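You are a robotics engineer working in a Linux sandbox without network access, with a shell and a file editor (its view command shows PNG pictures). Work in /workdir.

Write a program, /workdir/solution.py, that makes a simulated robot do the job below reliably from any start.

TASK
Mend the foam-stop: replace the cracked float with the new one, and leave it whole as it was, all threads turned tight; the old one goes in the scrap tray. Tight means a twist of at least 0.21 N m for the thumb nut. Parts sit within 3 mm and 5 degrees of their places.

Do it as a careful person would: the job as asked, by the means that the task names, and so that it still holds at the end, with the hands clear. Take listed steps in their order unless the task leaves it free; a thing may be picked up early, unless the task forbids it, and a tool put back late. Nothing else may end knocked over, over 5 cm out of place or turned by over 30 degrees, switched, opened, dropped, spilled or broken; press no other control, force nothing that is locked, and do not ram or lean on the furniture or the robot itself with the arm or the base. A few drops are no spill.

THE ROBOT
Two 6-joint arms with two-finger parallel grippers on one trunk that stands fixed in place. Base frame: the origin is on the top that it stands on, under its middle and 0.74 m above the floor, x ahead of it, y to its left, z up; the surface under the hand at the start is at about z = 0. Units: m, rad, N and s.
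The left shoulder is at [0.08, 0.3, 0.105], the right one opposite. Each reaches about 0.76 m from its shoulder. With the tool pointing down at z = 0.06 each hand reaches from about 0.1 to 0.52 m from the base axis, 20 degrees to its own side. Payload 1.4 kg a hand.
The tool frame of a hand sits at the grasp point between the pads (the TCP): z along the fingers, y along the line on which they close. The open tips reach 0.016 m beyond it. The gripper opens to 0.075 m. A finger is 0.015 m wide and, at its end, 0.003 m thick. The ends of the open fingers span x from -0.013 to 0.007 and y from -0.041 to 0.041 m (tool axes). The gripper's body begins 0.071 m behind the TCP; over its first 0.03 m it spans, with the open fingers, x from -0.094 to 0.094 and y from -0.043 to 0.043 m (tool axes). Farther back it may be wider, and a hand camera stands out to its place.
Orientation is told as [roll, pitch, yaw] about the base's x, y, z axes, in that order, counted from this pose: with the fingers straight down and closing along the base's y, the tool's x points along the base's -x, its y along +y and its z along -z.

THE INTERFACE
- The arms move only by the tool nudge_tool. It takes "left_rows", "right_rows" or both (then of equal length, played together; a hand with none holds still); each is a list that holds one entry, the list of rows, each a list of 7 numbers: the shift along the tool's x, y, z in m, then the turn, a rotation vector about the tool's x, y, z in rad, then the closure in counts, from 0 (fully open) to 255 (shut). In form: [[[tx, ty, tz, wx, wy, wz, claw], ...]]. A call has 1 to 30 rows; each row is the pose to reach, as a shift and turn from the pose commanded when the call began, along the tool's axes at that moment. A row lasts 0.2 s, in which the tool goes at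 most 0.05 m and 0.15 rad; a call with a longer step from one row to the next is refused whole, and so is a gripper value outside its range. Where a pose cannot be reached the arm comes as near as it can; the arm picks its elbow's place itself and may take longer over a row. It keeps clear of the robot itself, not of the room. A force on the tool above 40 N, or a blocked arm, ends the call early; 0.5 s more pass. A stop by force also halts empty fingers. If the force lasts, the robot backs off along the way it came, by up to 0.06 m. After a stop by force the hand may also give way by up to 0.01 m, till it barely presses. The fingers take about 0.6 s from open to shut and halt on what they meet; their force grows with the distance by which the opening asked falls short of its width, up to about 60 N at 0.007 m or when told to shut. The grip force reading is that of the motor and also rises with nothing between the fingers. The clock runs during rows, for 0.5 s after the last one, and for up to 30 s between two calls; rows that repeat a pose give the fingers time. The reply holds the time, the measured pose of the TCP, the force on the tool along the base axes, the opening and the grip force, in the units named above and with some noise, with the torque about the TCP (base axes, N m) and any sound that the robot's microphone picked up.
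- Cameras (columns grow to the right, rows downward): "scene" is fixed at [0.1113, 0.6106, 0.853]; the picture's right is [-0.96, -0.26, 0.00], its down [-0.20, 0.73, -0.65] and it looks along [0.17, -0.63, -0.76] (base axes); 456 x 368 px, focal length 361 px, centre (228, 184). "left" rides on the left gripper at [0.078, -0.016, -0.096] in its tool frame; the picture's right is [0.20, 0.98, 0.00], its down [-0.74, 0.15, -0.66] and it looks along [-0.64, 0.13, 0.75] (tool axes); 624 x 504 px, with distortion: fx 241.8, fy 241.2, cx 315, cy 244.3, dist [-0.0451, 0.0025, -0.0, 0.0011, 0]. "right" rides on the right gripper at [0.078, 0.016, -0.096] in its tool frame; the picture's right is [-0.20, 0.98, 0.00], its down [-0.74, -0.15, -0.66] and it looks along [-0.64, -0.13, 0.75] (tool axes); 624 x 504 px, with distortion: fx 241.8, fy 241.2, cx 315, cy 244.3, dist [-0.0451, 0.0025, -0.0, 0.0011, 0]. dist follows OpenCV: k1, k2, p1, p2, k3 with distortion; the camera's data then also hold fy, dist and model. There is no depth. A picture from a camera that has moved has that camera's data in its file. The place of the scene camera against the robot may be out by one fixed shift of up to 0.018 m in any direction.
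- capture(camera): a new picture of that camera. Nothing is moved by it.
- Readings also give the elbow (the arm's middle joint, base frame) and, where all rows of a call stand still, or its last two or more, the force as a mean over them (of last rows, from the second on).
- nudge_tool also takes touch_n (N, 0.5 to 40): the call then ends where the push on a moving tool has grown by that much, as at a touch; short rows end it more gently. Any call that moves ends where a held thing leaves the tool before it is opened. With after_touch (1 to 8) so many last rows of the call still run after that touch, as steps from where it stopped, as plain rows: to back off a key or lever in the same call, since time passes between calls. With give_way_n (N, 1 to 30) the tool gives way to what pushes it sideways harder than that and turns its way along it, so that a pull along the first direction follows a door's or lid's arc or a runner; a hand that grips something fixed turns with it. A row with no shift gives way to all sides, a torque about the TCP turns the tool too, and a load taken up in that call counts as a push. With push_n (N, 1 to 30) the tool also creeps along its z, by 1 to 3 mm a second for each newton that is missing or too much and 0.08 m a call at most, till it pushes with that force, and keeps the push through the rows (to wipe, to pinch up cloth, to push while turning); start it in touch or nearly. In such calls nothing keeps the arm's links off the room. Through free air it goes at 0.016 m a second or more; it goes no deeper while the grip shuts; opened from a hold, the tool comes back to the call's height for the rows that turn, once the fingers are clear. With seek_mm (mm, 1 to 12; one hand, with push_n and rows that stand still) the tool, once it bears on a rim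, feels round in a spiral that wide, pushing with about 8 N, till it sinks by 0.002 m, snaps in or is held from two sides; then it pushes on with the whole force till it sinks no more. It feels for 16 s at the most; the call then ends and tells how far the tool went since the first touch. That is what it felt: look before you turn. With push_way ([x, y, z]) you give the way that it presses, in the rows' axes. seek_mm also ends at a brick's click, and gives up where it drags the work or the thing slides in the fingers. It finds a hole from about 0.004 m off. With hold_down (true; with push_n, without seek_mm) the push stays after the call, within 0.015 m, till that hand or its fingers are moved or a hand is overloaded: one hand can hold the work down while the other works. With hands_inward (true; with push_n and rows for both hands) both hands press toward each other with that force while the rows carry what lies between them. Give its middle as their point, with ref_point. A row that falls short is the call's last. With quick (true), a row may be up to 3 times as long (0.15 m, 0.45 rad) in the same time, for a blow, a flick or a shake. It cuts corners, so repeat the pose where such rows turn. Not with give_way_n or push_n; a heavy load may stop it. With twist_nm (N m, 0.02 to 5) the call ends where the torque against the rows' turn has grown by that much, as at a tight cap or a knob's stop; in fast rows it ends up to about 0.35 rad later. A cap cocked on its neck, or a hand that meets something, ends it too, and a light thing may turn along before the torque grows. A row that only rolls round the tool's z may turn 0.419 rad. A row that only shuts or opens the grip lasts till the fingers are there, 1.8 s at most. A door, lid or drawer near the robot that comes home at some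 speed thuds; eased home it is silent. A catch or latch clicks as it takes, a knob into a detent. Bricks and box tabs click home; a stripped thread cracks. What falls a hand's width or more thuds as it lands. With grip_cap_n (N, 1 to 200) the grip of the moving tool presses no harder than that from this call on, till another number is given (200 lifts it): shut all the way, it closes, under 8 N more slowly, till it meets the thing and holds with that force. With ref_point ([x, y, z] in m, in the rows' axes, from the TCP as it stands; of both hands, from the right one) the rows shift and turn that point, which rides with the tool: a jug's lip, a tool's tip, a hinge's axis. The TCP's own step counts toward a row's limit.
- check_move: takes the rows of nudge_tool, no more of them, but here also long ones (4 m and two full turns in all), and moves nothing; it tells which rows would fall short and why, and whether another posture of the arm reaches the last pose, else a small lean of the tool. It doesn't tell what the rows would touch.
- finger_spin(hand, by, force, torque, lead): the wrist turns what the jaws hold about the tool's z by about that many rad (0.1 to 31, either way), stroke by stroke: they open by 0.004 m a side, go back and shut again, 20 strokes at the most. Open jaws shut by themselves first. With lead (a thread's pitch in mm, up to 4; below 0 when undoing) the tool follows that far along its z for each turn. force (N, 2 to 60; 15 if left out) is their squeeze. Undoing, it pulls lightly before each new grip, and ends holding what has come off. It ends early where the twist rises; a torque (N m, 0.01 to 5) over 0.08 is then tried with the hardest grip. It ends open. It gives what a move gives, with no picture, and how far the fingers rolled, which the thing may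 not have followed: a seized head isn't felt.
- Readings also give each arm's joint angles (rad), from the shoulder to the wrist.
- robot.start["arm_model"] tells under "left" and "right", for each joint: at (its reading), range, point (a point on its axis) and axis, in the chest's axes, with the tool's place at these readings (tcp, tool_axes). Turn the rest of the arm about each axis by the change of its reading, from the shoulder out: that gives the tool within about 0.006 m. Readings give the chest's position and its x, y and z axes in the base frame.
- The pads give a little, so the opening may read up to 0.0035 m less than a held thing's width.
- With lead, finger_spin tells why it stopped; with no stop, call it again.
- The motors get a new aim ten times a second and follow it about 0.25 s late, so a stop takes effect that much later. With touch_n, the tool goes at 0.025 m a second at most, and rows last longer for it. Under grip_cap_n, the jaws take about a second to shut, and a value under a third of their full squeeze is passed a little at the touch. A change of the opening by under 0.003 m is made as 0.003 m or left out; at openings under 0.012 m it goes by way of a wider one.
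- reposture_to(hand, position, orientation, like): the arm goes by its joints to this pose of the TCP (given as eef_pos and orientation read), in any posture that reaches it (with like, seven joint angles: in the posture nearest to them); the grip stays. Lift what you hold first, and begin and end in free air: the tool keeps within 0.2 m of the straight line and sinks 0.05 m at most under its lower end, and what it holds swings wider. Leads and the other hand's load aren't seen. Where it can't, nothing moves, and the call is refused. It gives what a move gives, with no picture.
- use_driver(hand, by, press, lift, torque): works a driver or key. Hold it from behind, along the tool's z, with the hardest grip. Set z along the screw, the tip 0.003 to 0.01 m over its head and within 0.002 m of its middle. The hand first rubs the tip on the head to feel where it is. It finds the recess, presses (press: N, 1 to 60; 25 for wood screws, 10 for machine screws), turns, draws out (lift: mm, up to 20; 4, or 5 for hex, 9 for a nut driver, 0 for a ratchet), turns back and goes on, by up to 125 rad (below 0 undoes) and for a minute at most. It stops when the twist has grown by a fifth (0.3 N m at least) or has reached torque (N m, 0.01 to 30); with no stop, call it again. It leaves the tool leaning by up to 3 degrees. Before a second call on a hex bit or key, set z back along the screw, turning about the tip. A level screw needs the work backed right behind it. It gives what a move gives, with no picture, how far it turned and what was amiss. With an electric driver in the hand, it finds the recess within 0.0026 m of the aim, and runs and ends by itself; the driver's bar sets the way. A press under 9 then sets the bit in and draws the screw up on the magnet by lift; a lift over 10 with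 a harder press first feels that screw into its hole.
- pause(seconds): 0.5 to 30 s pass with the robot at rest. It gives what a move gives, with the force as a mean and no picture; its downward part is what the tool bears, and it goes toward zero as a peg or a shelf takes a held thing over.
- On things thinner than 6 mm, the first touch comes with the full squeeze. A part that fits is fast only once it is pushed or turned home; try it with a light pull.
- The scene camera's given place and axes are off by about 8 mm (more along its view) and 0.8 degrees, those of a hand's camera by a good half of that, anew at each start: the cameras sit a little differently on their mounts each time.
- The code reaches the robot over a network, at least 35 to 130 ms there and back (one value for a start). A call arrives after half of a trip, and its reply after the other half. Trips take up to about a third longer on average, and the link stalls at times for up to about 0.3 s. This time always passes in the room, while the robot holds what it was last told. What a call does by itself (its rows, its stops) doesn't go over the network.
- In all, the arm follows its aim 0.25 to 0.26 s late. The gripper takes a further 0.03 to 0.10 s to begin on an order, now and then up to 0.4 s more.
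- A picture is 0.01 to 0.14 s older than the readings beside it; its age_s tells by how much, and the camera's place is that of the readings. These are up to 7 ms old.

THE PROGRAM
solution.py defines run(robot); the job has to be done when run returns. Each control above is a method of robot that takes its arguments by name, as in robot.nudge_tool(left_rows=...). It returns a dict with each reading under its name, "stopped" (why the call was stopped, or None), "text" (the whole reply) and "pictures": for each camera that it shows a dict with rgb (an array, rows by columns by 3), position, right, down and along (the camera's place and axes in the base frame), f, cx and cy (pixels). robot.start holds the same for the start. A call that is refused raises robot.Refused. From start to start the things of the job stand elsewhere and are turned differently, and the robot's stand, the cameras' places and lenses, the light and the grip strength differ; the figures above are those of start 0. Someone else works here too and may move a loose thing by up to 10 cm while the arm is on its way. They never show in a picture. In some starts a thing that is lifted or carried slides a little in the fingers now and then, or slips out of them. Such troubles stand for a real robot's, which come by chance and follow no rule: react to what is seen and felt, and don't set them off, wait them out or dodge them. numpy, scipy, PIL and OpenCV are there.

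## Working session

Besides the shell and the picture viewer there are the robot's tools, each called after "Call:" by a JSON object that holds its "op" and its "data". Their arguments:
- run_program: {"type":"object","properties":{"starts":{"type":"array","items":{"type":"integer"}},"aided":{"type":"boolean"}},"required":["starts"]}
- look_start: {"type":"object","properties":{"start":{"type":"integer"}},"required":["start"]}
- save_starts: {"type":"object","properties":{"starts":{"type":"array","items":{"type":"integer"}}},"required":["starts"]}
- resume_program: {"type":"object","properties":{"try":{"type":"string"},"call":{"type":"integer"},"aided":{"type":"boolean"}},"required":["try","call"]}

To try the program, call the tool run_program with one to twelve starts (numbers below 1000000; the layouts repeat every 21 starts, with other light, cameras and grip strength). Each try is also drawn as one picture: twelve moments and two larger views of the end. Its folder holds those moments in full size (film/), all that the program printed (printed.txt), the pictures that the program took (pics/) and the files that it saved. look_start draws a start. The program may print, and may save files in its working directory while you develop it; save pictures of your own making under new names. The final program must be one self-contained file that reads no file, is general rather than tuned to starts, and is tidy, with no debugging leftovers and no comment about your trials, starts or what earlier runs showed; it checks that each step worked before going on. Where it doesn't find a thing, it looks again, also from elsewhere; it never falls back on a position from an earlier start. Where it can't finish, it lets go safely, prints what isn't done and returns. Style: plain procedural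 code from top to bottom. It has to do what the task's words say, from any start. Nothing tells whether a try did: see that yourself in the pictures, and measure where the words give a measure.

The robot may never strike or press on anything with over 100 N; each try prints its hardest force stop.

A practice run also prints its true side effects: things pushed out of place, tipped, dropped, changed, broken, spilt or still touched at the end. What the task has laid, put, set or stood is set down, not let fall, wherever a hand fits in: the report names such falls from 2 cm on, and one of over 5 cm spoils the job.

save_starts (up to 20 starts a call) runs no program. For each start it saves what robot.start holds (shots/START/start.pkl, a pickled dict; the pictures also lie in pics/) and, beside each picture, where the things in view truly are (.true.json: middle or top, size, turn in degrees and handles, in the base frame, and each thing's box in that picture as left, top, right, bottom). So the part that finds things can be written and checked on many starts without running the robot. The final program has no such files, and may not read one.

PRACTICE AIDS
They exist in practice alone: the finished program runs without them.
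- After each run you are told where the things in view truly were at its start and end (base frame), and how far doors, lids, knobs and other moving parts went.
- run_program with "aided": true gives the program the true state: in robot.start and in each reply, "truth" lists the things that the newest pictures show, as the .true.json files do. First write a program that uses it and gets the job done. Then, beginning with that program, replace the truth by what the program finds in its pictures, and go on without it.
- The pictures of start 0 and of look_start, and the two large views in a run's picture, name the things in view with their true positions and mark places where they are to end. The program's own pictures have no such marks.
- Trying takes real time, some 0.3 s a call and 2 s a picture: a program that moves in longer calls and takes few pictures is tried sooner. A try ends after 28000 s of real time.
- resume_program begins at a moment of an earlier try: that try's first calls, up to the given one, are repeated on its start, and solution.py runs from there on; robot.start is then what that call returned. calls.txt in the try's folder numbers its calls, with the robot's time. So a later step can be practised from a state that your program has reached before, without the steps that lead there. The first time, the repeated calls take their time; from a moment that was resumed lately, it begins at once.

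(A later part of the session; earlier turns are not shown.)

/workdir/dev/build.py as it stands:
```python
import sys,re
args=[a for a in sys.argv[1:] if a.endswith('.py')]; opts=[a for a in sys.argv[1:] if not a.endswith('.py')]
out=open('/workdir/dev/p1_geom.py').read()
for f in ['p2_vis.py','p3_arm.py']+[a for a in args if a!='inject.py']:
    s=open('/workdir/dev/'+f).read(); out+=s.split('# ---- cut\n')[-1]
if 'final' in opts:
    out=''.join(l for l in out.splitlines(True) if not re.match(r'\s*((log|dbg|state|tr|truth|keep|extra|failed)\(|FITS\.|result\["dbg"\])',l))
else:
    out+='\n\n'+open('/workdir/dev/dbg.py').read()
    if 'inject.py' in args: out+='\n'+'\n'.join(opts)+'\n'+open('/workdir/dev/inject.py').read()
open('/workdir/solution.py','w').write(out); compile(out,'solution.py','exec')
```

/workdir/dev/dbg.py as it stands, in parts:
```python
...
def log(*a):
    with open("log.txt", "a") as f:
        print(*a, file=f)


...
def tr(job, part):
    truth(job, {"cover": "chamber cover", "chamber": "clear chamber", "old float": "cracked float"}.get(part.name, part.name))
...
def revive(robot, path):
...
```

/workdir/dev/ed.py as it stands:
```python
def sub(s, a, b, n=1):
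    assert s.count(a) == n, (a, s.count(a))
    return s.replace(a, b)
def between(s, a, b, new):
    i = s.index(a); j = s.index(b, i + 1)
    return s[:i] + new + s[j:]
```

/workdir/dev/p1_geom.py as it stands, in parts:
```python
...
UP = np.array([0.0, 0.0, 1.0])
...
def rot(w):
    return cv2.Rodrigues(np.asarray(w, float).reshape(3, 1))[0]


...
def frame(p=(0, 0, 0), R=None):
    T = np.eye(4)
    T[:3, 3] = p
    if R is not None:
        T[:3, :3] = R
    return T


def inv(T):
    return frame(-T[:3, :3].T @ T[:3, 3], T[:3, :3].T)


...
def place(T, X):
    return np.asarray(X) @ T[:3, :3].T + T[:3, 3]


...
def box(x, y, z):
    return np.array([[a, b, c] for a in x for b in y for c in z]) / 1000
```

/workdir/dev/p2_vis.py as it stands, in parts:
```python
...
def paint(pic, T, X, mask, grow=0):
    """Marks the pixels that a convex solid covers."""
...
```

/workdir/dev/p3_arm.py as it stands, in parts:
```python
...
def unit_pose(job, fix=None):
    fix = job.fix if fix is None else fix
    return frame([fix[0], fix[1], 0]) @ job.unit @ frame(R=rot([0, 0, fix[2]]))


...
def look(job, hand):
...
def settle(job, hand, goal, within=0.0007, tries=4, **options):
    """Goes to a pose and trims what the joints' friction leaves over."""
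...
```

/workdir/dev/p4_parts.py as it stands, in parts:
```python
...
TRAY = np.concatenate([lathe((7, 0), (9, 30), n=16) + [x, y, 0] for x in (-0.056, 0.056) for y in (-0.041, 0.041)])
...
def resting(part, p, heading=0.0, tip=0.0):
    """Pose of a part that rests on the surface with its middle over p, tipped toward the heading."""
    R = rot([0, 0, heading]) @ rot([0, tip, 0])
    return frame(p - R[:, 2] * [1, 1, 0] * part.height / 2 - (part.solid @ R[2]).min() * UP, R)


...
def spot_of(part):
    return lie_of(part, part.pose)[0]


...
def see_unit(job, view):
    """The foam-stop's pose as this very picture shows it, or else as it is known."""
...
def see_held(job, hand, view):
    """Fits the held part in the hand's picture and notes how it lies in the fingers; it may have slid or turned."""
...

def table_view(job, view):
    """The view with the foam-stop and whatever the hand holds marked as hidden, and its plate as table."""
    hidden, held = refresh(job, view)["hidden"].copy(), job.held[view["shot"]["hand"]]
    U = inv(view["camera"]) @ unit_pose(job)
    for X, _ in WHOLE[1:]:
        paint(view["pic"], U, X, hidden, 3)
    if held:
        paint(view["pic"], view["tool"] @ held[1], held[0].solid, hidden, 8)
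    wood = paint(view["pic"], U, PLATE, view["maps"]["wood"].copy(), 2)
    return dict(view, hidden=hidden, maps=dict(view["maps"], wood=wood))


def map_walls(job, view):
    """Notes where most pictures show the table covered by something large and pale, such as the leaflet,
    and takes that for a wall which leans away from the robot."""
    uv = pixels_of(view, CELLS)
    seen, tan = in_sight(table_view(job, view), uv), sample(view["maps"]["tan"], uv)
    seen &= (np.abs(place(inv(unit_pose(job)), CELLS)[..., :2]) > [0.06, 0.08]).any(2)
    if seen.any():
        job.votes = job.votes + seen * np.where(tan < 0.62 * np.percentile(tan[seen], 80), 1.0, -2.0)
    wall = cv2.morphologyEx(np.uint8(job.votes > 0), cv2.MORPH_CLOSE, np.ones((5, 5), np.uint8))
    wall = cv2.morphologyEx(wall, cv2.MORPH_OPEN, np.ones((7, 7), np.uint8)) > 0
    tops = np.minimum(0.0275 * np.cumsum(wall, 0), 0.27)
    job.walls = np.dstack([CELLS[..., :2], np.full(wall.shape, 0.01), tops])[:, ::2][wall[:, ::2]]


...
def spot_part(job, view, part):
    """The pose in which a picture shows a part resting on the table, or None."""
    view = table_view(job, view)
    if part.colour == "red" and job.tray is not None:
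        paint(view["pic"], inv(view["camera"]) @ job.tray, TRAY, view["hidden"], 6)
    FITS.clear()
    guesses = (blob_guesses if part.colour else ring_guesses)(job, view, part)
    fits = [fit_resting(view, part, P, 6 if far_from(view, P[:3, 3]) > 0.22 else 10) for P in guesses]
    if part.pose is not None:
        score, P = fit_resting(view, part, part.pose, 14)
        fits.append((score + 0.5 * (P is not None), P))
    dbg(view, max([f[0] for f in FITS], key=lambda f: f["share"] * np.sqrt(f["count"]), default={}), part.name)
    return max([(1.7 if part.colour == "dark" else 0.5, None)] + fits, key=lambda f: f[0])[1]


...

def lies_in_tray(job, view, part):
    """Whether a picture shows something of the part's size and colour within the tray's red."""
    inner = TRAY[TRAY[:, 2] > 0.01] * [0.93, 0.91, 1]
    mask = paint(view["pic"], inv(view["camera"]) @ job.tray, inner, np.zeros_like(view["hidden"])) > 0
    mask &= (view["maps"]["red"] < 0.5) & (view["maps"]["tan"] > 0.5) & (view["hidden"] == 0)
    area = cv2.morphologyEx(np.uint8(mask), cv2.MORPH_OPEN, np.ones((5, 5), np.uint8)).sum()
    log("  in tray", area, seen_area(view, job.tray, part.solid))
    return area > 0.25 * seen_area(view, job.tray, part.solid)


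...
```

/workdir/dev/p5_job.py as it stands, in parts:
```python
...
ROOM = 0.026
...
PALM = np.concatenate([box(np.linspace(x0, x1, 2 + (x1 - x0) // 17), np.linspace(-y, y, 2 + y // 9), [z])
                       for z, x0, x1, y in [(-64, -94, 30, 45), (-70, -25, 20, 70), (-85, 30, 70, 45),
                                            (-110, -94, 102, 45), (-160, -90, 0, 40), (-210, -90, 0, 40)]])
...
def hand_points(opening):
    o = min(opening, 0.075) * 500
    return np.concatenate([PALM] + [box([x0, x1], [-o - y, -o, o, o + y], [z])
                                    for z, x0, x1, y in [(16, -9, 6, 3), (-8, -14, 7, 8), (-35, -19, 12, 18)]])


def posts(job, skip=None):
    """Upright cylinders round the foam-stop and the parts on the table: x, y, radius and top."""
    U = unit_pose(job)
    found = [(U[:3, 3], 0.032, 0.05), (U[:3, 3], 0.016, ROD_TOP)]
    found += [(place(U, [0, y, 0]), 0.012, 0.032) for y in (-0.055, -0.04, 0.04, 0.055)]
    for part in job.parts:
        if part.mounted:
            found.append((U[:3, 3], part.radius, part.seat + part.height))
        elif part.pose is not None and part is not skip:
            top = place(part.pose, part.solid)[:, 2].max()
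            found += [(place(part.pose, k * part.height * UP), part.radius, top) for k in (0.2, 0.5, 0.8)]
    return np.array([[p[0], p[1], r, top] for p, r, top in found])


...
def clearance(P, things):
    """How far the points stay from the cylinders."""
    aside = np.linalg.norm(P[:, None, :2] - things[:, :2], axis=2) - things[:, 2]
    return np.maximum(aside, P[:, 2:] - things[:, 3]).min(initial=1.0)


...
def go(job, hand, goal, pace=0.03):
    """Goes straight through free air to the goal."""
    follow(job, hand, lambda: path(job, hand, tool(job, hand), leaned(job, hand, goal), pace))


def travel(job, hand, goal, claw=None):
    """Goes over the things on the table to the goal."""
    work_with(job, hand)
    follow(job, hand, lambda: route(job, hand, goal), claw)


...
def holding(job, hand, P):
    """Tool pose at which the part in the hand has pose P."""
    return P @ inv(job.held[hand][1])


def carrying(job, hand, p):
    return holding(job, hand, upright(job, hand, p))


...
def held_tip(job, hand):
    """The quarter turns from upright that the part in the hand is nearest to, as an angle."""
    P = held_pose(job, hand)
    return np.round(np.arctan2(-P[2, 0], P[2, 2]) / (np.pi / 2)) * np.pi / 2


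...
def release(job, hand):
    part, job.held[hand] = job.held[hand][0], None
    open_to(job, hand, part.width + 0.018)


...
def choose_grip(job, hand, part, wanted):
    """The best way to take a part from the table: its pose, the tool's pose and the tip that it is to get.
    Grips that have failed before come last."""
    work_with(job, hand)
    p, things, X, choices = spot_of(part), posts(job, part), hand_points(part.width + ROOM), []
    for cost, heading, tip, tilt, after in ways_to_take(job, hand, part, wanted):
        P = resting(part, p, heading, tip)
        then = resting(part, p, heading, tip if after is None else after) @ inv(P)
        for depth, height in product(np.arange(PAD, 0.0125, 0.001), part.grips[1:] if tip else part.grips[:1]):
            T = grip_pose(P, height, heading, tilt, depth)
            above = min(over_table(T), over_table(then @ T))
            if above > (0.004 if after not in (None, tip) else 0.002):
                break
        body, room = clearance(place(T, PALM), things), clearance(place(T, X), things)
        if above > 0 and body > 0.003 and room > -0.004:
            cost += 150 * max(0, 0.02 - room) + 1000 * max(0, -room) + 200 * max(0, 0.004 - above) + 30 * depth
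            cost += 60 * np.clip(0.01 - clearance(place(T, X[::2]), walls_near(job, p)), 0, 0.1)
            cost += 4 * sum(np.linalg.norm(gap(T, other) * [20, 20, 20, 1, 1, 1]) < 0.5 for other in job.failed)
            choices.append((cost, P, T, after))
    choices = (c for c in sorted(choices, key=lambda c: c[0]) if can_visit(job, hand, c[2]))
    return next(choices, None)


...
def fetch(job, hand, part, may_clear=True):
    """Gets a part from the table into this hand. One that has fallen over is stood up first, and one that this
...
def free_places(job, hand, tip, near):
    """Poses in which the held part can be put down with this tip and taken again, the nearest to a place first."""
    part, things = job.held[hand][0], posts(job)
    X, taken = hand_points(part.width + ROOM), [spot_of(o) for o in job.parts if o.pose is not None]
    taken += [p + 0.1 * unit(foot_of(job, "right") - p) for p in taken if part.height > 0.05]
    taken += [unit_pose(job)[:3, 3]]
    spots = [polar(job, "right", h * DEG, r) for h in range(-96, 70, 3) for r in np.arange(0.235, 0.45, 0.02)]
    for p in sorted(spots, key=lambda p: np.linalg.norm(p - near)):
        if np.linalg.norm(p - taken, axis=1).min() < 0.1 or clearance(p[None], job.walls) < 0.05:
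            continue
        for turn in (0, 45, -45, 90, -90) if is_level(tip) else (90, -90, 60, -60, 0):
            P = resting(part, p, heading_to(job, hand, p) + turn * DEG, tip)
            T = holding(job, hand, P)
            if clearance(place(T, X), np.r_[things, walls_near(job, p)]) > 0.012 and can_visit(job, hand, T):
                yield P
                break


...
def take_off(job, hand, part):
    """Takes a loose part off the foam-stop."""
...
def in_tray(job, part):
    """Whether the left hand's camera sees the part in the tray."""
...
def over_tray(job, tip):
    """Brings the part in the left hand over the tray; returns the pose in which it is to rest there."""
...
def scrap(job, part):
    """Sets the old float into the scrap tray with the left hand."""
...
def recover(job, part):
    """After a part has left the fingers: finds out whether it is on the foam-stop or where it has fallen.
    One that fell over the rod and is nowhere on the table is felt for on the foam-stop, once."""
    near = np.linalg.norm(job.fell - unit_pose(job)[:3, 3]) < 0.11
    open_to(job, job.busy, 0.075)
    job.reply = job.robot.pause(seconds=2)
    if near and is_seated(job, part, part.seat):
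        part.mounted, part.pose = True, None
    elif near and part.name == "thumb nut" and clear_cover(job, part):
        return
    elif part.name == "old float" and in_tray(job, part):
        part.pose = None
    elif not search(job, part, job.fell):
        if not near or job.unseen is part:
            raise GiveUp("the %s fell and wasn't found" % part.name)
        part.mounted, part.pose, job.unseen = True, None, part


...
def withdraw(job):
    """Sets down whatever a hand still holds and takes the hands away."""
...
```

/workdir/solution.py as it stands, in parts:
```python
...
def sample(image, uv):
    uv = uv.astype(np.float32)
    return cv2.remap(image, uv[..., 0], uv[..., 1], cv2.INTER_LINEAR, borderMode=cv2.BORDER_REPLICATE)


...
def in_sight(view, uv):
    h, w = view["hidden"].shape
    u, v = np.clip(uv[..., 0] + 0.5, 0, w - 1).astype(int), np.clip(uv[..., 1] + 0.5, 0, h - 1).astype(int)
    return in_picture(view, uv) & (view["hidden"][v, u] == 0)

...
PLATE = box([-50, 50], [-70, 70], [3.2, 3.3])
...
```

View /tmp/a.png

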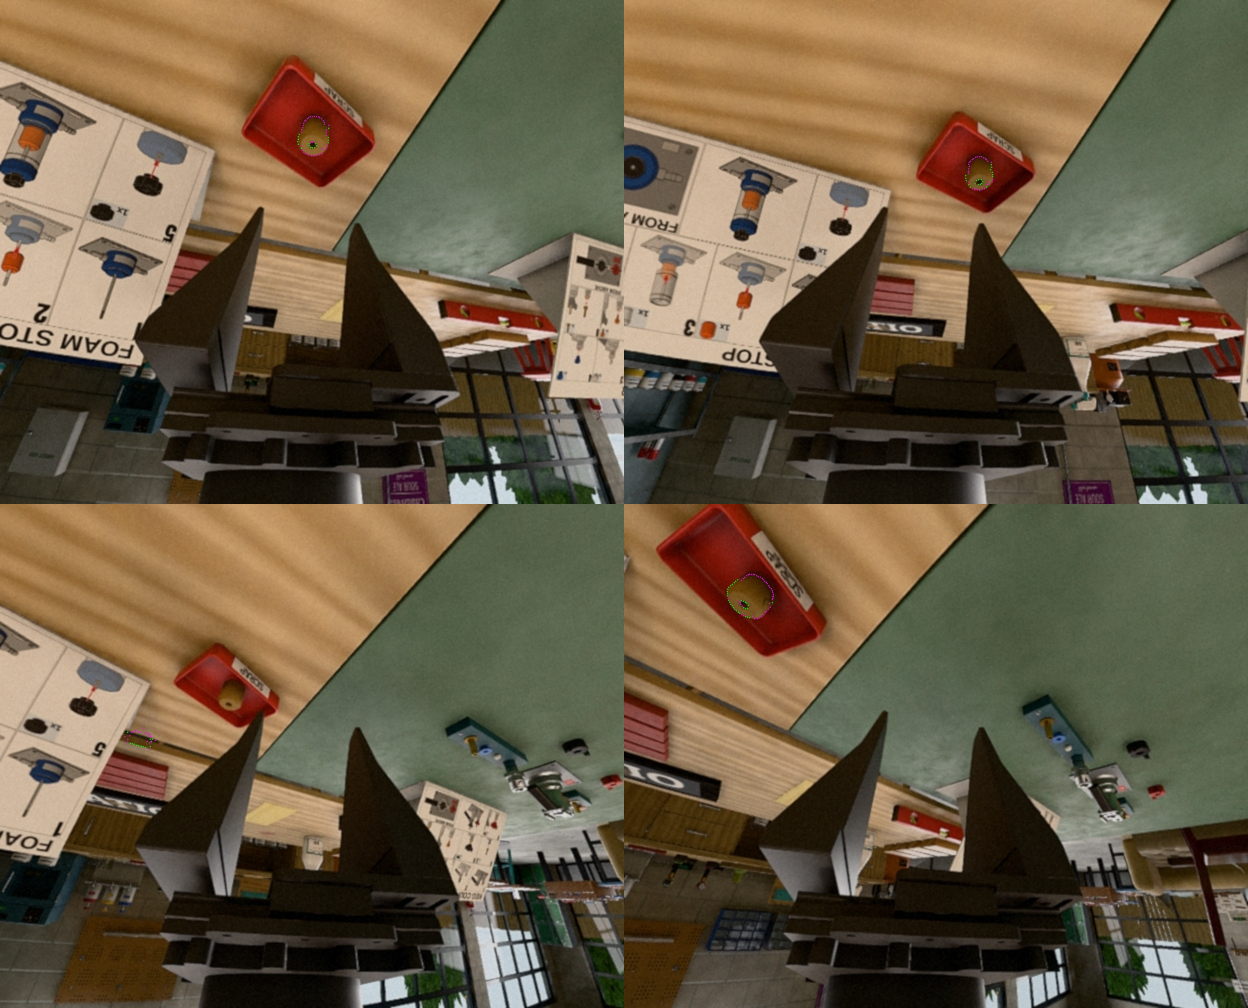

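```bash
cd /workdir/dev; cat ed.py; python3 - <<'E'
from ed import *
sub('p4_parts.py','''    if part.colour == "red" and job.tray is not None:
        paint(view["pic"], inv(view["camera"]) @ job.tray, TRAY, view["hidden"], 6)
''','''    if part.colour == "red" and job.tray is not None:
        paint(view["pic"], inv(view["camera"]) @ job.tray, TRAY, view["hidden"], 6)
    elif part.colour == "ochre" and job.tray is not None:
        view["maps"]["ochre"] = np.maximum(view["maps"]["ochre"], tray_contents(job, view))
''')
sub('p4_parts.py','''def lies_in_tray(job, view, part):
    """Whether a picture shows something of the part's size and colour within the tray's red."""
    inner = TRAY[TRAY[:, 2] > 0.01] * [0.93, 0.91, 1]
    mask = paint(view["pic"], inv(view["camera"]) @ job.tray, inner, np.zeros_like(view["hidden"])) > 0
    mask &= (view["maps"]["red"] < 0.5) & (view["maps"]["tan"] > 0.5) & (view["hidden"] == 0)
    area = cv2.morphologyEx(np.uint8(mask), cv2.MORPH_OPEN, np.ones((5, 5), np.uint8)).sum()
''','''def tray_contents(job, view):
    """A map that is high where something brownish lies within the tray's red."""
    inner = TRAY[TRAY[:, 2] > 0.01] * [0.93, 0.91, 1]
    mask = paint(view["pic"], inv(view["camera"]) @ job.tray, inner, np.zeros_like(view["hidden"]))
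    return mask * (1 - view["maps"]["red"]) * (view["maps"]["tan"] > 0.5) * (view["hidden"] == 0)


def lies_in_tray(job, view, part):
    """Whether a picture shows something of the part's size and colour in the tray."""
    area = cv2.morphologyEx(np.uint8(tray_contents(job, view) > 0.5), cv2.MORPH_OPEN, np.ones((5, 5), np.uint8)).sum()
''')
sub('p4_parts.py','''CELLS = ''','''TRAY_RIM = np.r_[box(range(-60, 61, 10), [-49, 49], [30]), box([-64, 64], range(-45, 46, 10), [30])]
CELLS = ''')
sub('p5_job.py','''    """Upright cylinders round the foam-stop and the parts on the table: x, y, radius and top."""''','''    """Upright cylinders round the foam-stop, the tray's rim and the parts on the table: x, y, radius and top."""''')
sub('p5_job.py','''    for part in job.parts:
        if part.mounted:
            found.append(''','''    found += [] if job.tray is None else [(p, 0.003, 0.03) for p in place(job.tray, TRAY_RIM)]
    for part in job.parts:
        if part.mounted:
            found.append(''')
sub('p5_job.py','''    elif part.name == "old float" and in_tray(job, part):
        part.pose = None
''','''    elif part.name == "old float" and in_tray(job, part):
        part.pose = spot_part(job, job.views[-1], part)
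        if part.pose is not None:
            with suppress(GiveUp):
                fetch(job, "left", part, False)
''')
E
cat > r1.py <<'E'
# ---- cut


def run(robot):
    job = revive(robot, "/workdir/runs/021_start0/scrap_old_float.pkl")
    nut, cover, chamber, old, new = job.parts
    take_off(job, "left", old)
    for dx, dy, tip in [(0, 0, 0), (0.03, 0.02, 0.6), (-0.035, -0.02, -0.3), (0.0, 0.025, 0.8), (0.04, -0.02, 0)]:
        if not job.held["left"]:
            log("NOT HELD")
            break
        P = over_tray(job, held_tip(job, "left"))
        G = frame(0.135 * UP + job.tray[:3, :3] @ [dx, dy, 0]) @ holding(job, "left", P)
        go(job, "left", G @ frame(R=rot([0, tip, 0])))
        release(job, "left")
        job.fell, old.pose = P[:3, 3] * [1, 1, 0], resting(old, P[:3, 3] * [1, 1, 0])
        log("DROPPED", dx, dy, tip)
        recover(job, old)
        if not job.held["left"] and old.pose is not None and not in_tray(job, old):
            fetch(job, "left", old)
    scrap(job, old)
    fetch(job, "right", new)
    travel(job, "right", carrying(job, "right", place(unit_pose(job), 0.19 * UP)))
    view = look(job, "right")
    U = see_unit(job, view)
    see_held(job, "right", view)
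    settle(job, "right", carrying(job, "right", place(U, 0.175 * UP)))
    release(job, "right")
    job.reply = robot.pause(seconds=2)
    tr(job, new)
    job.fell = U[:3, 3]
    recover(job, new)
    for do, part in [(refit, new), (refit, chamber), (refit, cover), (fasten, nut)]:
        do(job, part)
    withdraw(job)
E
python3 build.py p4_parts.py p5_job.py r1.py
```

```text
def sub(s, a, b, n=1):
    assert s.count(a) == n, (a, s.count(a))
    return s.replace(a, b)
def between(s, a, b, new):
    i = s.index(a); j = s.index(b, i + 1)
    return s[:i] + new + s[j:]Traceback (most recent call last):
  File "<stdin>", line 2, in <module>
  File "/workdir/dev/ed.py", line 2, in sub
    assert s.count(a) == n, (a, s.count(a))
           ^^^^^^^^^^^^^^^
AssertionError: ('    if part.colour == "red" and job.tray is not None:\n        paint(view["pic"], inv(view["camera"]) @ job.tray, TRAY, view["hidden"], 6)\n', 0)
```

Call:
{"op": "resume_program", "data": {"try": "021_start0", "call": 122, "aided": true}}

```text
start 0: the program ran to its end; ended at 468 s after 170 calls; force stops 0; side effects: fob float old was dropped, not set down; picture: runs/037_start0/film.png
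truly, at the start (base frame, m): new float middle [0.405, -0.279, 0.02], turned 111.0 degrees; clear chamber middle [0.295, -0.152, 0.087], turned -90.0 degrees; chamber cover middle [0.295, -0.152, 0.136], turned -90.0 degrees; thumb nut middle [0.295, -0.152, 0.158], turned -90.0 degrees; cracked float middle [0.295, -0.152, 0.07], turned -90.0 degrees; scrap tray top [0.457, 0.327, 0.004], turned -115.0 degrees; scrap tray middle [0.457, 0.327, 0.015], turned -115.0 degrees; cup of pale blue paint middle [0.155, 0.128, 0.045], turned -78.0 degrees; leaflet middle [0.575, -0.016, 0.133], turned -103.0 degrees
truly, at the end (base frame, m): new float middle [0.295, -0.152, 0.07], turned 151.0 degrees; clear chamber middle [0.295, -0.153, 0.087], turned -91.0 degrees; chamber cover middle [0.296, -0.152, 0.136], turned -90.0 degrees; thumb nut middle [0.295, -0.152, 0.158], turned -66.0 degrees; cracked float middle [0.453, 0.331, 0.024], turned -23.0 degrees; scrap tray top [0.457, 0.327, 0.004], turned -115.0 degrees; scrap tray middle [0.457, 0.327, 0.015], turned -115.0 degrees; cup of pale blue paint middle [0.155, 0.128, 0.045], turned -78.0 degrees; leaflet middle [0.575, -0.016, 0.133], turned -103.0 degrees
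```

```bash
cd /workdir/dev; grep -E "TRUE new|seated new|DROPPED|NOT" ../runs/037_start0/log.txt | cut -c1-120; cat >> ed.py <<'E'
def edit(path, a, b, n=1):
    s = sub(open(path).read(), a, b, n); open(path, 'w').write(s)
E
python3 - <<'E'
from ed import *
edit('p4_parts.py','''    if part.colour == "red" and job.tray is not None:
        paint(view["pic"], inv(view["camera"]) @ job.tray, TRAY, view["hidden"], 6)
''','''    if part.colour == "red" and job.tray is not None:
        paint(view["pic"], inv(view["camera"]) @ job.tray, TRAY, view["hidden"], 6)
    elif part.colour == "ochre" and job.tray is not None:
        view["maps"]["ochre"] = np.maximum(view["maps"]["ochre"], tray_contents(job, view))
''')
edit('p4_parts.py','''def lies_in_tray(job, view, part):
    """Whether a picture shows something of the part's size and colour within the tray's red."""
    inner = TRAY[TRAY[:, 2] > 0.01] * [0.93, 0.91, 1]
    mask = paint(view["pic"], inv(view["camera"]) @ job.tray, inner, np.zeros_like(view["hidden"])) > 0
    mask &= (view["maps"]["red"] < 0.5) & (view["maps"]["tan"] > 0.5) & (view["hidden"] == 0)
    area = cv2.morphologyEx(np.uint8(mask), cv2.MORPH_OPEN, np.ones((5, 5), np.uint8)).sum()
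''','''def tray_contents(job, view):
    """A map that is high where something brownish lies within the tray's red."""
    inner = TRAY[TRAY[:, 2] > 0.01] * [0.93, 0.91, 1]
    mask = paint(view["pic"], inv(view["camera"]) @ job.tray, inner, np.zeros_like(view["hidden"]))
    return mask * (1 - view["maps"]["red"]) * (view["maps"]["tan"] > 0.5) * (view["hidden"] == 0)


def lies_in_tray(job, view, part):
    """Whether a picture shows something of the part's size and colour in the tray."""
    area = cv2.morphologyEx(np.uint8(tray_contents(job, view) > 0.5), cv2.MORPH_OPEN, np.ones((5, 5), np.uint8)).sum()
''')
edit('p4_parts.py','''CELLS = ''','''TRAY_RIM = np.r_[box(range(-60, 61, 10), [-49, 49], [30]), box([-64, 64], range(-45, 46, 10), [30])]
CELLS = ''')
edit('p5_job.py','''    """Upright cylinders round the foam-stop and the parts on the table: x, y, radius and top."""''','''    """Upright cylinders round the foam-stop, the tray's rim and the parts on the table: x, y, radius and top."""''')
edit('p5_job.py','''    for part in job.parts:
        if part.mounted:
            found.append(''','''    found += [] if job.tray is None else [(p, 0.003, 0.03) for p in place(job.tray, TRAY_RIM)]
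    for part in job.parts:
        if part.mounted:
            found.append(''')
edit('p5_job.py','''    elif part.name == "old float" and in_tray(job, part):
        part.pose = None
''','''    elif part.name == "old float" and in_tray(job, part):
        part.pose = spot_part(job, job.views[-1], part)
        if part.pose is not None:
            with suppress(GiveUp):
                fetch(job, "left", part, False)
''')
s=open('r1.py').read()
s=between(s,'    fetch(job, "right", new)','    withdraw(job)','')
open('r1.py','w').write(s)
E
python3 build.py p4_parts.py p5_job.py r1.py && tail -22 ../solution.py | head -5
```

```text
DROPPED 0 0 0
NOT HELD
     TRUE new float [0.405, -0.279, 0.02] yaw 111.0 tilt 0
     TRUE new float [0.295, -0.152, 0.07] yaw 151.0 tilt 0
  fit 9 seated new float [(0.95, 72)]
     seated new float [-0.66 -0.41  0.57]
     TRUE new float [0.295, -0.152, 0.07] yaw 151.0 tilt 0
  fit 11 seated new float [(0.92, 70)]
     seated new float [-0.64 -0.34  0.39]
     TRUE new float [0.295, -0.152, 0.07] yaw 151.0 tilt 0

plain_look, WATCH = look, {}
def look(job, hand):
    view = plain_look(job, hand)
    for t in job.reply.get("truth", []):
```

Call:
{"op": "resume_program", "data": {"try": "021_start0", "call": 122, "aided": true}}

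```text
start 0: the program crashed; ended at 304 s after 63 calls; force stops 0; side effects: fob float old is still touched; fob scrap is still touched; picture: runs/038_start0/film.png
truly, at the start (base frame, m): new float middle [0.405, -0.279, 0.02], turned 111.0 degrees; clear chamber middle [0.295, -0.152, 0.087], turned -90.0 degrees; chamber cover middle [0.295, -0.152, 0.136], turned -90.0 degrees; thumb nut middle [0.295, -0.152, 0.158], turned -90.0 degrees; cracked float middle [0.295, -0.152, 0.07], turned -90.0 degrees; scrap tray top [0.457, 0.327, 0.004], turned -115.0 degrees; scrap tray middle [0.457, 0.327, 0.015], turned -115.0 degrees; cup of pale blue paint middle [0.155, 0.128, 0.045], turned -78.0 degrees; leaflet middle [0.575, -0.016, 0.133], turned -103.0 degrees
truly, at the end (base frame, m): new float middle [0.405, -0.279, 0.02], turned 111.0 degrees; clear chamber middle [0.367, -0.38, 0.045], turned -138.0 degrees; chamber cover middle [0.268, -0.416, 0.012], turned -153.0 degrees; thumb nut middle [0.192, -0.494, 0.01], turned -119.0 degrees; cracked float middle [0.197, 0.161, 0.198], turned -120.0 degrees; scrap tray top [0.158, 0.157, 0.175], turned 134.0 degrees; scrap tray middle [0.157, 0.158, 0.186], turned 134.0 degrees; cup of pale blue paint middle [0.155, 0.128, 0.045], turned -78.0 degrees; leaflet middle [0.575, -0.016, 0.133], turned -103.0 degrees
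Traceback (most recent call last):
  File "solution.py", line 1832, in run
    P = over_tray(job, held_tip(job, "left"))
  File "solution.py", line 1671, in over_tray
    find_tray(job)
    ~~~~~~~~~^^^^^
  File "solution.py", line 1250, in find_tray
    raise GiveUp("the scrap tray wasn't found")
<run_path>.GiveUp: the scrap tray wasn't found
```

```bash
cd /workdir/dev; grep -v "check \[" ../runs/038_start0/log.txt | cut -c1-170
```

```text
  fit 1 unit [(0.71, 189)]
t=214 shut on old float left [ 291.4  -148.92   80.08] tilt 44.8 y_z -0.0 open 0.0322 grip 22.0 F [0.1, -0.1, -0.6] M [-0.02, 0.0, 0.01] None
t=220 feel 206.5 left [ 291.6  -147.6   207.14] tilt 45.0 y_z -0.1 open 0.0322 grip 21.8 F [-0.5, 0.4, -0.8] M [-0.01, -0.02, 0.0] None
     TRUE cracked float [0.294, -0.15, 0.197] yaw -90.0 tilt 0
  fit 2 tray [(0.68, 144)]
DROPPED 0 0 0
  fit 3 tray [(0.8, 145)]
  in tray 1036 1137.9236376547487
  fit 4 old float [(0.6, 38)]
t=236 GRIP left old float cost 6.8 z [ 0.17 -0.03 -0.98] at [450.42 332.83  33.92] after None
  fit 5 old float [(0.52, 51)]
  sighted old float [453.13 329.69   0.  ] [0. 0.] 0.18
     TRUE cracked float [0.453, 0.33, 0.024] yaw -23.0 tilt 0
t=242 feel 33.9 left [452.5  328.59  34.96] tilt 9.9 y_z -0.1 open 0.0594 grip 0.0 F [0.2, -0.3, -0.1] M [-0.01, 0.01, -0.01] None
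t=247 shut on old float left [452.92 330.11  32.42] tilt 10.2 y_z 0.1 open 0.0314 grip 23.6 F [1.3, 0.7, 1.6] M [0.01, 0.04, 0.0] None
  fit 6 tray [(0.69, 122)]
DROPPED 0.03 0.02 0.6
  fit 7 tray [(0.78, 143)]
  in tray 1074 1159.7895320061361
  fit 8 old float [(0.59, 37)]
t=258 GRIP left old float cost 9.3 z [ 0.06  0.16 -0.98] at [444.89 365.34  33.92] after None
  fit 9 old float [(0.49, 47)]
  fit 10 old float [(0.53, 31)]
  sighted old float [444.66 365.79   0.  ] [0. 0.] 0.32
     TRUE cracked float [0.446, 0.365, 0.024] yaw -9.0 tilt 0
  fit 11 old float [(0.58, 33)]
  sighted old float [444.74 365.69   0.  ] [0. 0.] 0.32
     TRUE cracked float [0.446, 0.365, 0.024] yaw -9.0 tilt 0
t=272 feel 33.9 left [445.11 365.12  34.18] tilt 9.9 y_z -0.1 open 0.0591 grip 0.1 F [-1.7, -0.8, -0.4] M [0.0, 0.03, 0.0] None
t=279 shut on old float left [443.81 365.49  31.95] tilt 10.0 y_z 0.3 open 0.0342 grip 22.1 F [-0.2, -0.9, 0.6] M [-0.02, 0.04, -0.01] None
t=283 MOVED scrap tray [0.457, 0.327, 0.015] [0.397, 0.294, 0.094]
t=286 MOVED scrap tray [0.397, 0.294, 0.094] [0.274, 0.269, 0.189]
t=289 MOVED scrap tray [0.274, 0.269, 0.189] [0.253, 0.175, 0.188]
t=292 MOVED scrap tray [0.253, 0.175, 0.188] [0.284, 0.367, 0.188]
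t=294 MOVED scrap tray [0.284, 0.367, 0.188] [0.353, 0.269, 0.189]
t=298 MOVED scrap tray [0.353, 0.269, 0.189] [0.235, 0.458, 0.186]
t=302 MOVED scrap tray [0.235, 0.458, 0.186] [0.213, 0.268, 0.19]
t=304 MOVED scrap tray [0.213, 0.268, 0.19] [0.157, 0.158, 0.186]
```

```bash
cd /workdir/dev; python3 - <<'E'
from ed import *
edit('p5_job.py','[(p, 0.003, 0.03) for p in place(job.tray, TRAY_RIM)]','[(p, 0.01, 0.03) for p in place(job.tray, TRAY_RIM)]')
edit('p5_job.py','''    p, things, X, choices = spot_of(part), posts(job, part), hand_points(part.width + ROOM), []
''','''    p, things, choices = spot_of(part), posts(job, part), []
    X = np.r_[hand_points(part.width + ROOM), hand_points(part.width + ROOM / 4)[len(PALM):]]
''')
E
python3 build.py p4_parts.py p5_job.py r1.py; sed -n '/^def choose_grip/,/^def take_from/p' p5_job.py
```

```text
def choose_grip(job, hand, part, wanted):
    """The best way to take a part from the table: its pose, the tool's pose and the tip that it is to get.
    Grips that have failed before come last."""
    work_with(job, hand)
    p, things, choices = spot_of(part), posts(job, part), []
    X = np.r_[hand_points(part.width + ROOM), hand_points(part.width + ROOM / 4)[len(PALM):]]
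    for cost, heading, tip, tilt, after in ways_to_take(job, hand, part, wanted):
        P = resting(part, p, heading, tip)
        then = resting(part, p, heading, tip if after is None else after) @ inv(P)
        for depth, height in product(np.arange(PAD, 0.0125, 0.001), part.grips[1:] if tip else part.grips[:1]):
            T = grip_pose(P, height, heading, tilt, depth)
            above = min(over_table(T), over_table(then @ T))
            if above > (0.004 if after not in (None, tip) else 0.002):
                break
        body, room = clearance(place(T, PALM), things), clearance(place(T, X), things)
        if above > 0 and body > 0.003 and room > -0.004:
            cost += 150 * max(0, 0.02 - room) + 1000 * max(0, -room) + 200 * max(0, 0.004 - above) + 30 * depth
            cost += 60 * np.clip(0.01 - clearance(place(T, X[::2]), walls_near(job, p)), 0, 0.1)
            cost += 4 * sum(np.linalg.norm(gap(T, other) * [20, 20, 20, 1, 1, 1]) < 0.5 for other in job.failed)
            choices.append((cost, P, T, after))
    choices = (c for c in sorted(choices, key=lambda c: c[0]) if can_visit(job, hand, c[2]))
    return next(choices, None)


def take_from_table(job, hand, part, P, T):
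```

Call:
{"op": "resume_program", "data": {"try": "021_start0", "call": 122, "aided": true}}

```text
start 0: the program crashed; ended at 376 s after 102 calls; force stops 0; side effects: fob float old was dropped, not set down; picture: runs/039_start0/film.png
truly, at the start (base frame, m): new float middle [0.405, -0.279, 0.02], turned 111.0 degrees; clear chamber middle [0.295, -0.152, 0.087], turned -90.0 degrees; chamber cover middle [0.295, -0.152, 0.136], turned -90.0 degrees; thumb nut middle [0.295, -0.152, 0.158], turned -90.0 degrees; cracked float middle [0.295, -0.152, 0.07], turned -90.0 degrees; scrap tray top [0.457, 0.327, 0.004], turned -115.0 degrees; scrap tray middle [0.457, 0.327, 0.015], turned -115.0 degrees; cup of pale blue paint middle [0.155, 0.128, 0.045], turned -78.0 degrees; leaflet middle [0.575, -0.016, 0.133], turned -103.0 degrees
truly, at the end (base frame, m): new float middle [0.405, -0.279, 0.02], turned 111.0 degrees; clear chamber middle [0.367, -0.38, 0.045], turned -138.0 degrees; chamber cover middle [0.268, -0.416, 0.012], turned -153.0 degrees; thumb nut middle [0.192, -0.494, 0.01], turned -119.0 degrees; cracked float middle [0.701, 0.419, 0.017], turned -98.0 degrees; scrap tray top [0.454, 0.328, 0.004], turned -116.0 degrees; scrap tray middle [0.454, 0.328, 0.015], turned -116.0 degrees; cup of pale blue paint middle [0.155, 0.128, 0.045], turned -78.0 degrees; leaflet middle [0.575, -0.016, 0.133], turned -103.0 degrees
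Traceback (most recent call last):
  File "solution.py", line 1839, in run
    recover(job, old)
    ~~~~~~~^^^^^^^^^^
  File "solution.py", line 1760, in recover
    raise GiveUp("the %s fell and wasn't found" % part.name)
<run_path>.GiveUp: the old float fell and wasn't found
```

```bash
cd /workdir/dev; grep -v "check \[" ../runs/039_start0/log.txt | cut -c1-170
```

```text
  fit 1 unit [(0.69, 184)]
t=214 shut on old float left [ 291.57 -150.05   82.93] tilt 45.1 y_z 0.1 open 0.0322 grip 22.1 F [-0.4, -0.2, 0.4] M [-0.02, 0.0, -0.01] None
t=220 feel 206.5 left [ 290.56 -147.58  203.7 ] tilt 44.7 y_z 0.0 open 0.0322 grip 22.1 F [-1.2, 1.8, -1.7] M [-0.04, 0.0, 0.0] None
     TRUE cracked float [0.293, -0.149, 0.191] yaw -90.0 tilt 0
  fit 2 tray [(0.69, 142)]
DROPPED 0 0 0
  fit 3 tray [(0.78, 142)]
  in tray 1031 1137.740867739427
  fit 4 old float [(0.63, 40)]
t=236 GRIP left old float cost 7.6 z [ 0.17 -0.03 -0.98] at [449.58 332.73  33.92] after None
  fit 5 old float [(0.52, 51)]
  sighted old float [451.77 329.35   0.  ] [0. 0.] 0.18
     TRUE cracked float [0.452, 0.33, 0.024] yaw -23.0 tilt 0
t=242 feel 33.9 left [451.02 329.91  34.55] tilt 10.1 y_z -0.1 open 0.0594 grip 0.0 F [-0.1, -0.3, -0.1] M [-0.01, 0.01, 0.0] None
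t=245 shut on old float left [450.67 328.4   32.26] tilt 10.1 y_z -0.1 open 0.0316 grip 20.6 F [0.7, 0.4, 0.9] M [-0.04, 0.03, -0.01] None
  fit 6 tray [(0.69, 119)]
DROPPED 0.03 0.02 0.6
  fit 7 tray [(0.8, 146)]
  in tray 1395 1149.3387953352649
  fit 8 old float [(0.53, 39)]
t=257 GRIP left old float cost 11.0 z [ 0.75  0.23 -0.62] at [418.8  309.53  32.08] after None
  fit 9 old float [(0.38, 45)]
  fit 10 old float [(0.63, 36)]
  sighted old float [423.41 312.54   0.  ] [0. 0.] 0.32
     TRUE cracked float [0.424, 0.31, 0.024] yaw -170.0 tilt 180
  fit 11 old float [(0.6, 35)]
  sighted old float [422.96 311.99   0.  ] [0. 0.] 0.32
     TRUE cracked float [0.424, 0.31, 0.024] yaw -170.0 tilt 180
t=270 feel 32.1 left [422.71 309.59  35.34] tilt 53.1 y_z -0.3 open 0.0585 grip 0.1 F [-0.4, -0.2, 0.3] M [0.0, 0.0, -0.02] None
t=271 feel 32.1 left [422.33 310.71  35.24] tilt 53.1 y_z -0.3 open 0.0585 grip 0.0 F [0.2, -0.7, 1.0] M [0.04, 0.0, 0.01] None
t=275 shut on old float left [418.32 311.09  30.6 ] tilt 51.6 y_z 0.1 open 0.0319 grip 22.9 F [-0.4, 0.0, 1.8] M [-0.01, -0.01, 0.03] None
t=278 MOVED scrap tray [0.457, 0.327, 0.015] [0.454, 0.328, 0.015]
  fit 12 tray [(0.76, 168)]
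DROPPED -0.035 -0.02 -0.3
  fit 13 tray [(0.8, 147)]
  in tray 0 1148.370472401497
  fit 14 old float [(0.58, 18)]
  fit 15 old float [(0.0, 0)]
  fit 16 old float [(0.71, 17)]
  fit 17 old float [(0.44, 11)]
  fit 18 old float [(0.56, 22)]
  sighted old float [682.72 418.26   0.  ] [-7.49 90.  ] 0.54
     TRUE cracked float [0.701, 0.419, 0.017] yaw -98.0 tilt 90
  fit 19 old float [(0.62, 20)]
  fit 20 old float [(0.24, 19)]
  fit 21 old float [(0.0, 0)]
  fit 22 old float [(0.28, 10)]
  fit 23 old float [(0.21, 16)]
  fit 24 old float [(0.04, 1)]
  fit 25 old float [(0.23, 16)]
  fit 26 old float [(0.38, 14)]
  fit 27 old float [(0.3, 9)]
  fit 28 old float [(0.0, 0)]
  fit 29 old float [(0.44, 11)]
  fit 30 old float [(0.33, 11)]
  fit 31 old float [(0.29, 16)]
  fit 32 old float [(0.0, 0)]
  fit 33 old float [(0.08, 7)]
  fit 34 old float [(0.0, 0)]
```

```bash
cd /workdir/dev; grep -h "MOVED" ../runs/0[12]*/log.txt ../runs/03[0-4]*/log.txt | cut -c1-120 | head -40
```

```text
t=422 MOVED leaflet [0.53, -0.052, 0.133] [0.535, -0.052, 0.133]
t=303 MOVED leaflet [0.539, -0.023, 0.133] [0.545, -0.02, 0.133]
t=485 MOVED leaflet [0.561, -0.25, 0.133] [0.565, -0.249, 0.133]
t=395 MOVED leaflet [0.544, -0.193, 0.133] [0.57, -0.189, 0.133]
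t=412 MOVED leaflet [0.57, -0.189, 0.133] [0.587, -0.189, 0.133]
```

View /workdir/runs/034_start33/film.png

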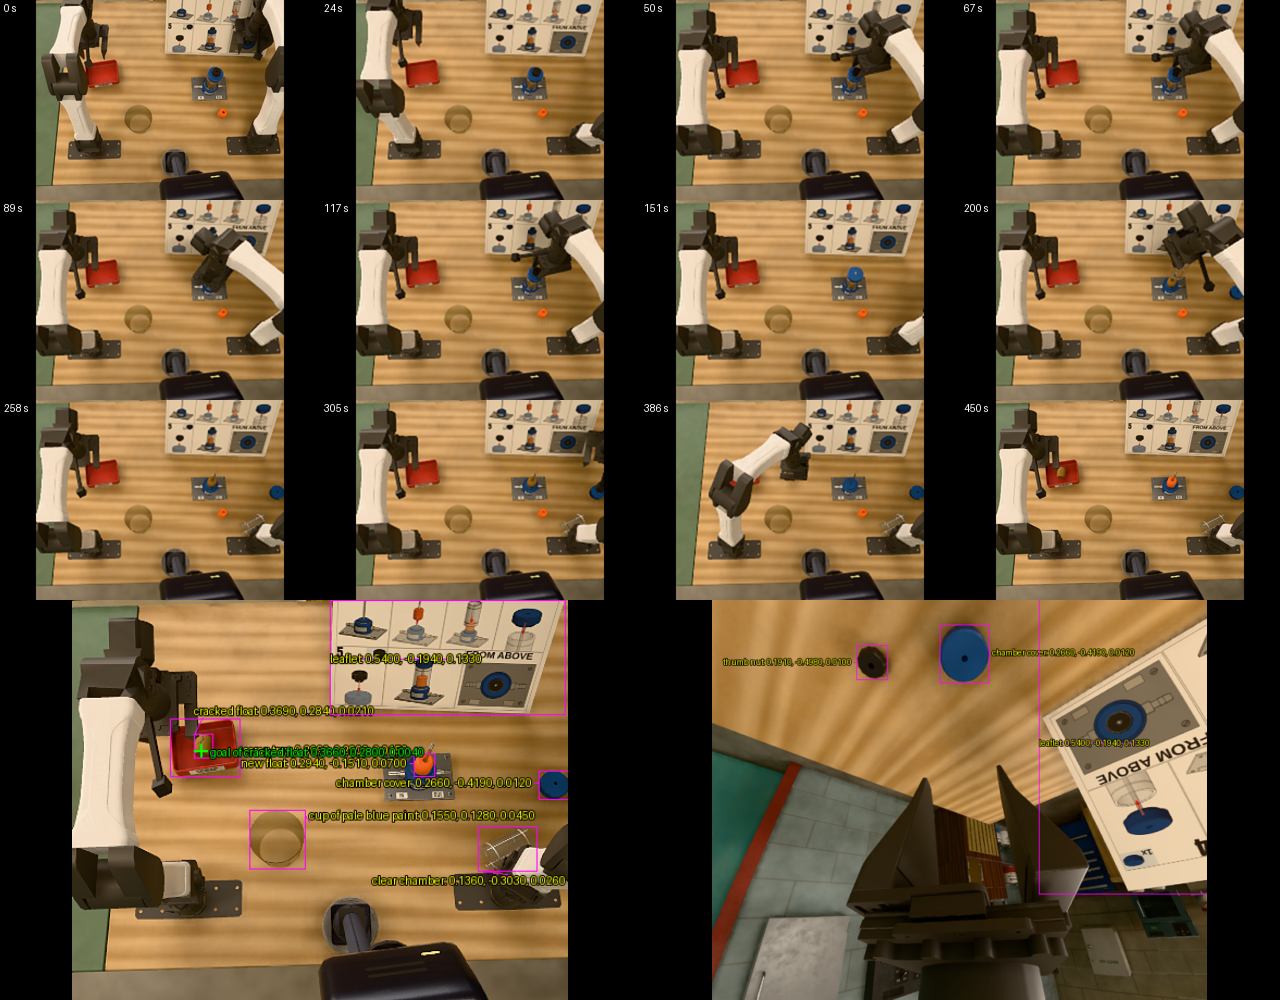

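```bash
cd /workdir/dev
python3 - <<'E'
from ed import *
edit('p4_parts.py','''def table_view(job, view):''','''def off_plate(job, P):
    """How far places on the table are from the foam-stop's plate."""
    return np.linalg.norm(np.maximum(np.abs(place(inv(unit_pose(job)), P)) - PLATE.max(0), 0)[..., :2], axis=-1)


def table_view(job, view):''')
edit('p4_parts.py','''    seen, tan = in_sight(table_view(job, view), uv), sample(view["maps"]["tan"], uv)
    seen &= (np.abs(place(inv(unit_pose(job)), CELLS)[..., :2]) > [0.06, 0.08]).any(2)
''','''    seen, tan = in_sight(table_view(job, view), uv) & (off_plate(job, CELLS) > 0.01), sample(view["maps"]["tan"], uv)
''')
edit('p5_job.py','''        if np.linalg.norm(p - taken, axis=1).min() < 0.1 or clearance(p[None], job.walls) < 0.05:
            continue
''','''        if np.linalg.norm(p - taken, axis=1).min() < 0.1 or min(clearance(p[None], job.walls), off_plate(job, p)) < 0.06:
            continue
''')
E
python3 build.py p4_parts.py p5_job.py final; wc ../solution.py; grep -nE "log\(|dbg|truth|FITS|state\(|keep\(|extra\(|failed\(|\btr\(" ../solution.py; awk 'length>120' ../solution.py | wc -l;  awk 'length>120{print FILENAME":"FNR": "length}' ../solution.py
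```

```text
 1782 11101 79394 ../solution.py
119:    light = np.log(soft.max(2) + 12)
120:    warm = np.log((r + 8) / (g + 8))
121:    yellow = np.log((g + 8) / (b + 8)) - 2 * warm
134:        "tan": np.log((r + 8) / (b + 8)),
137:        "white": 2.5 * np.log(cv2.GaussianBlur(rgb[..., 2], (0, 0), 1.0) + 20),
5
../solution.py:1311: 124
../solution.py:1313: 125
../solution.py:1326: 122
../solution.py:1414: 121
../solution.py:1576: 126
```

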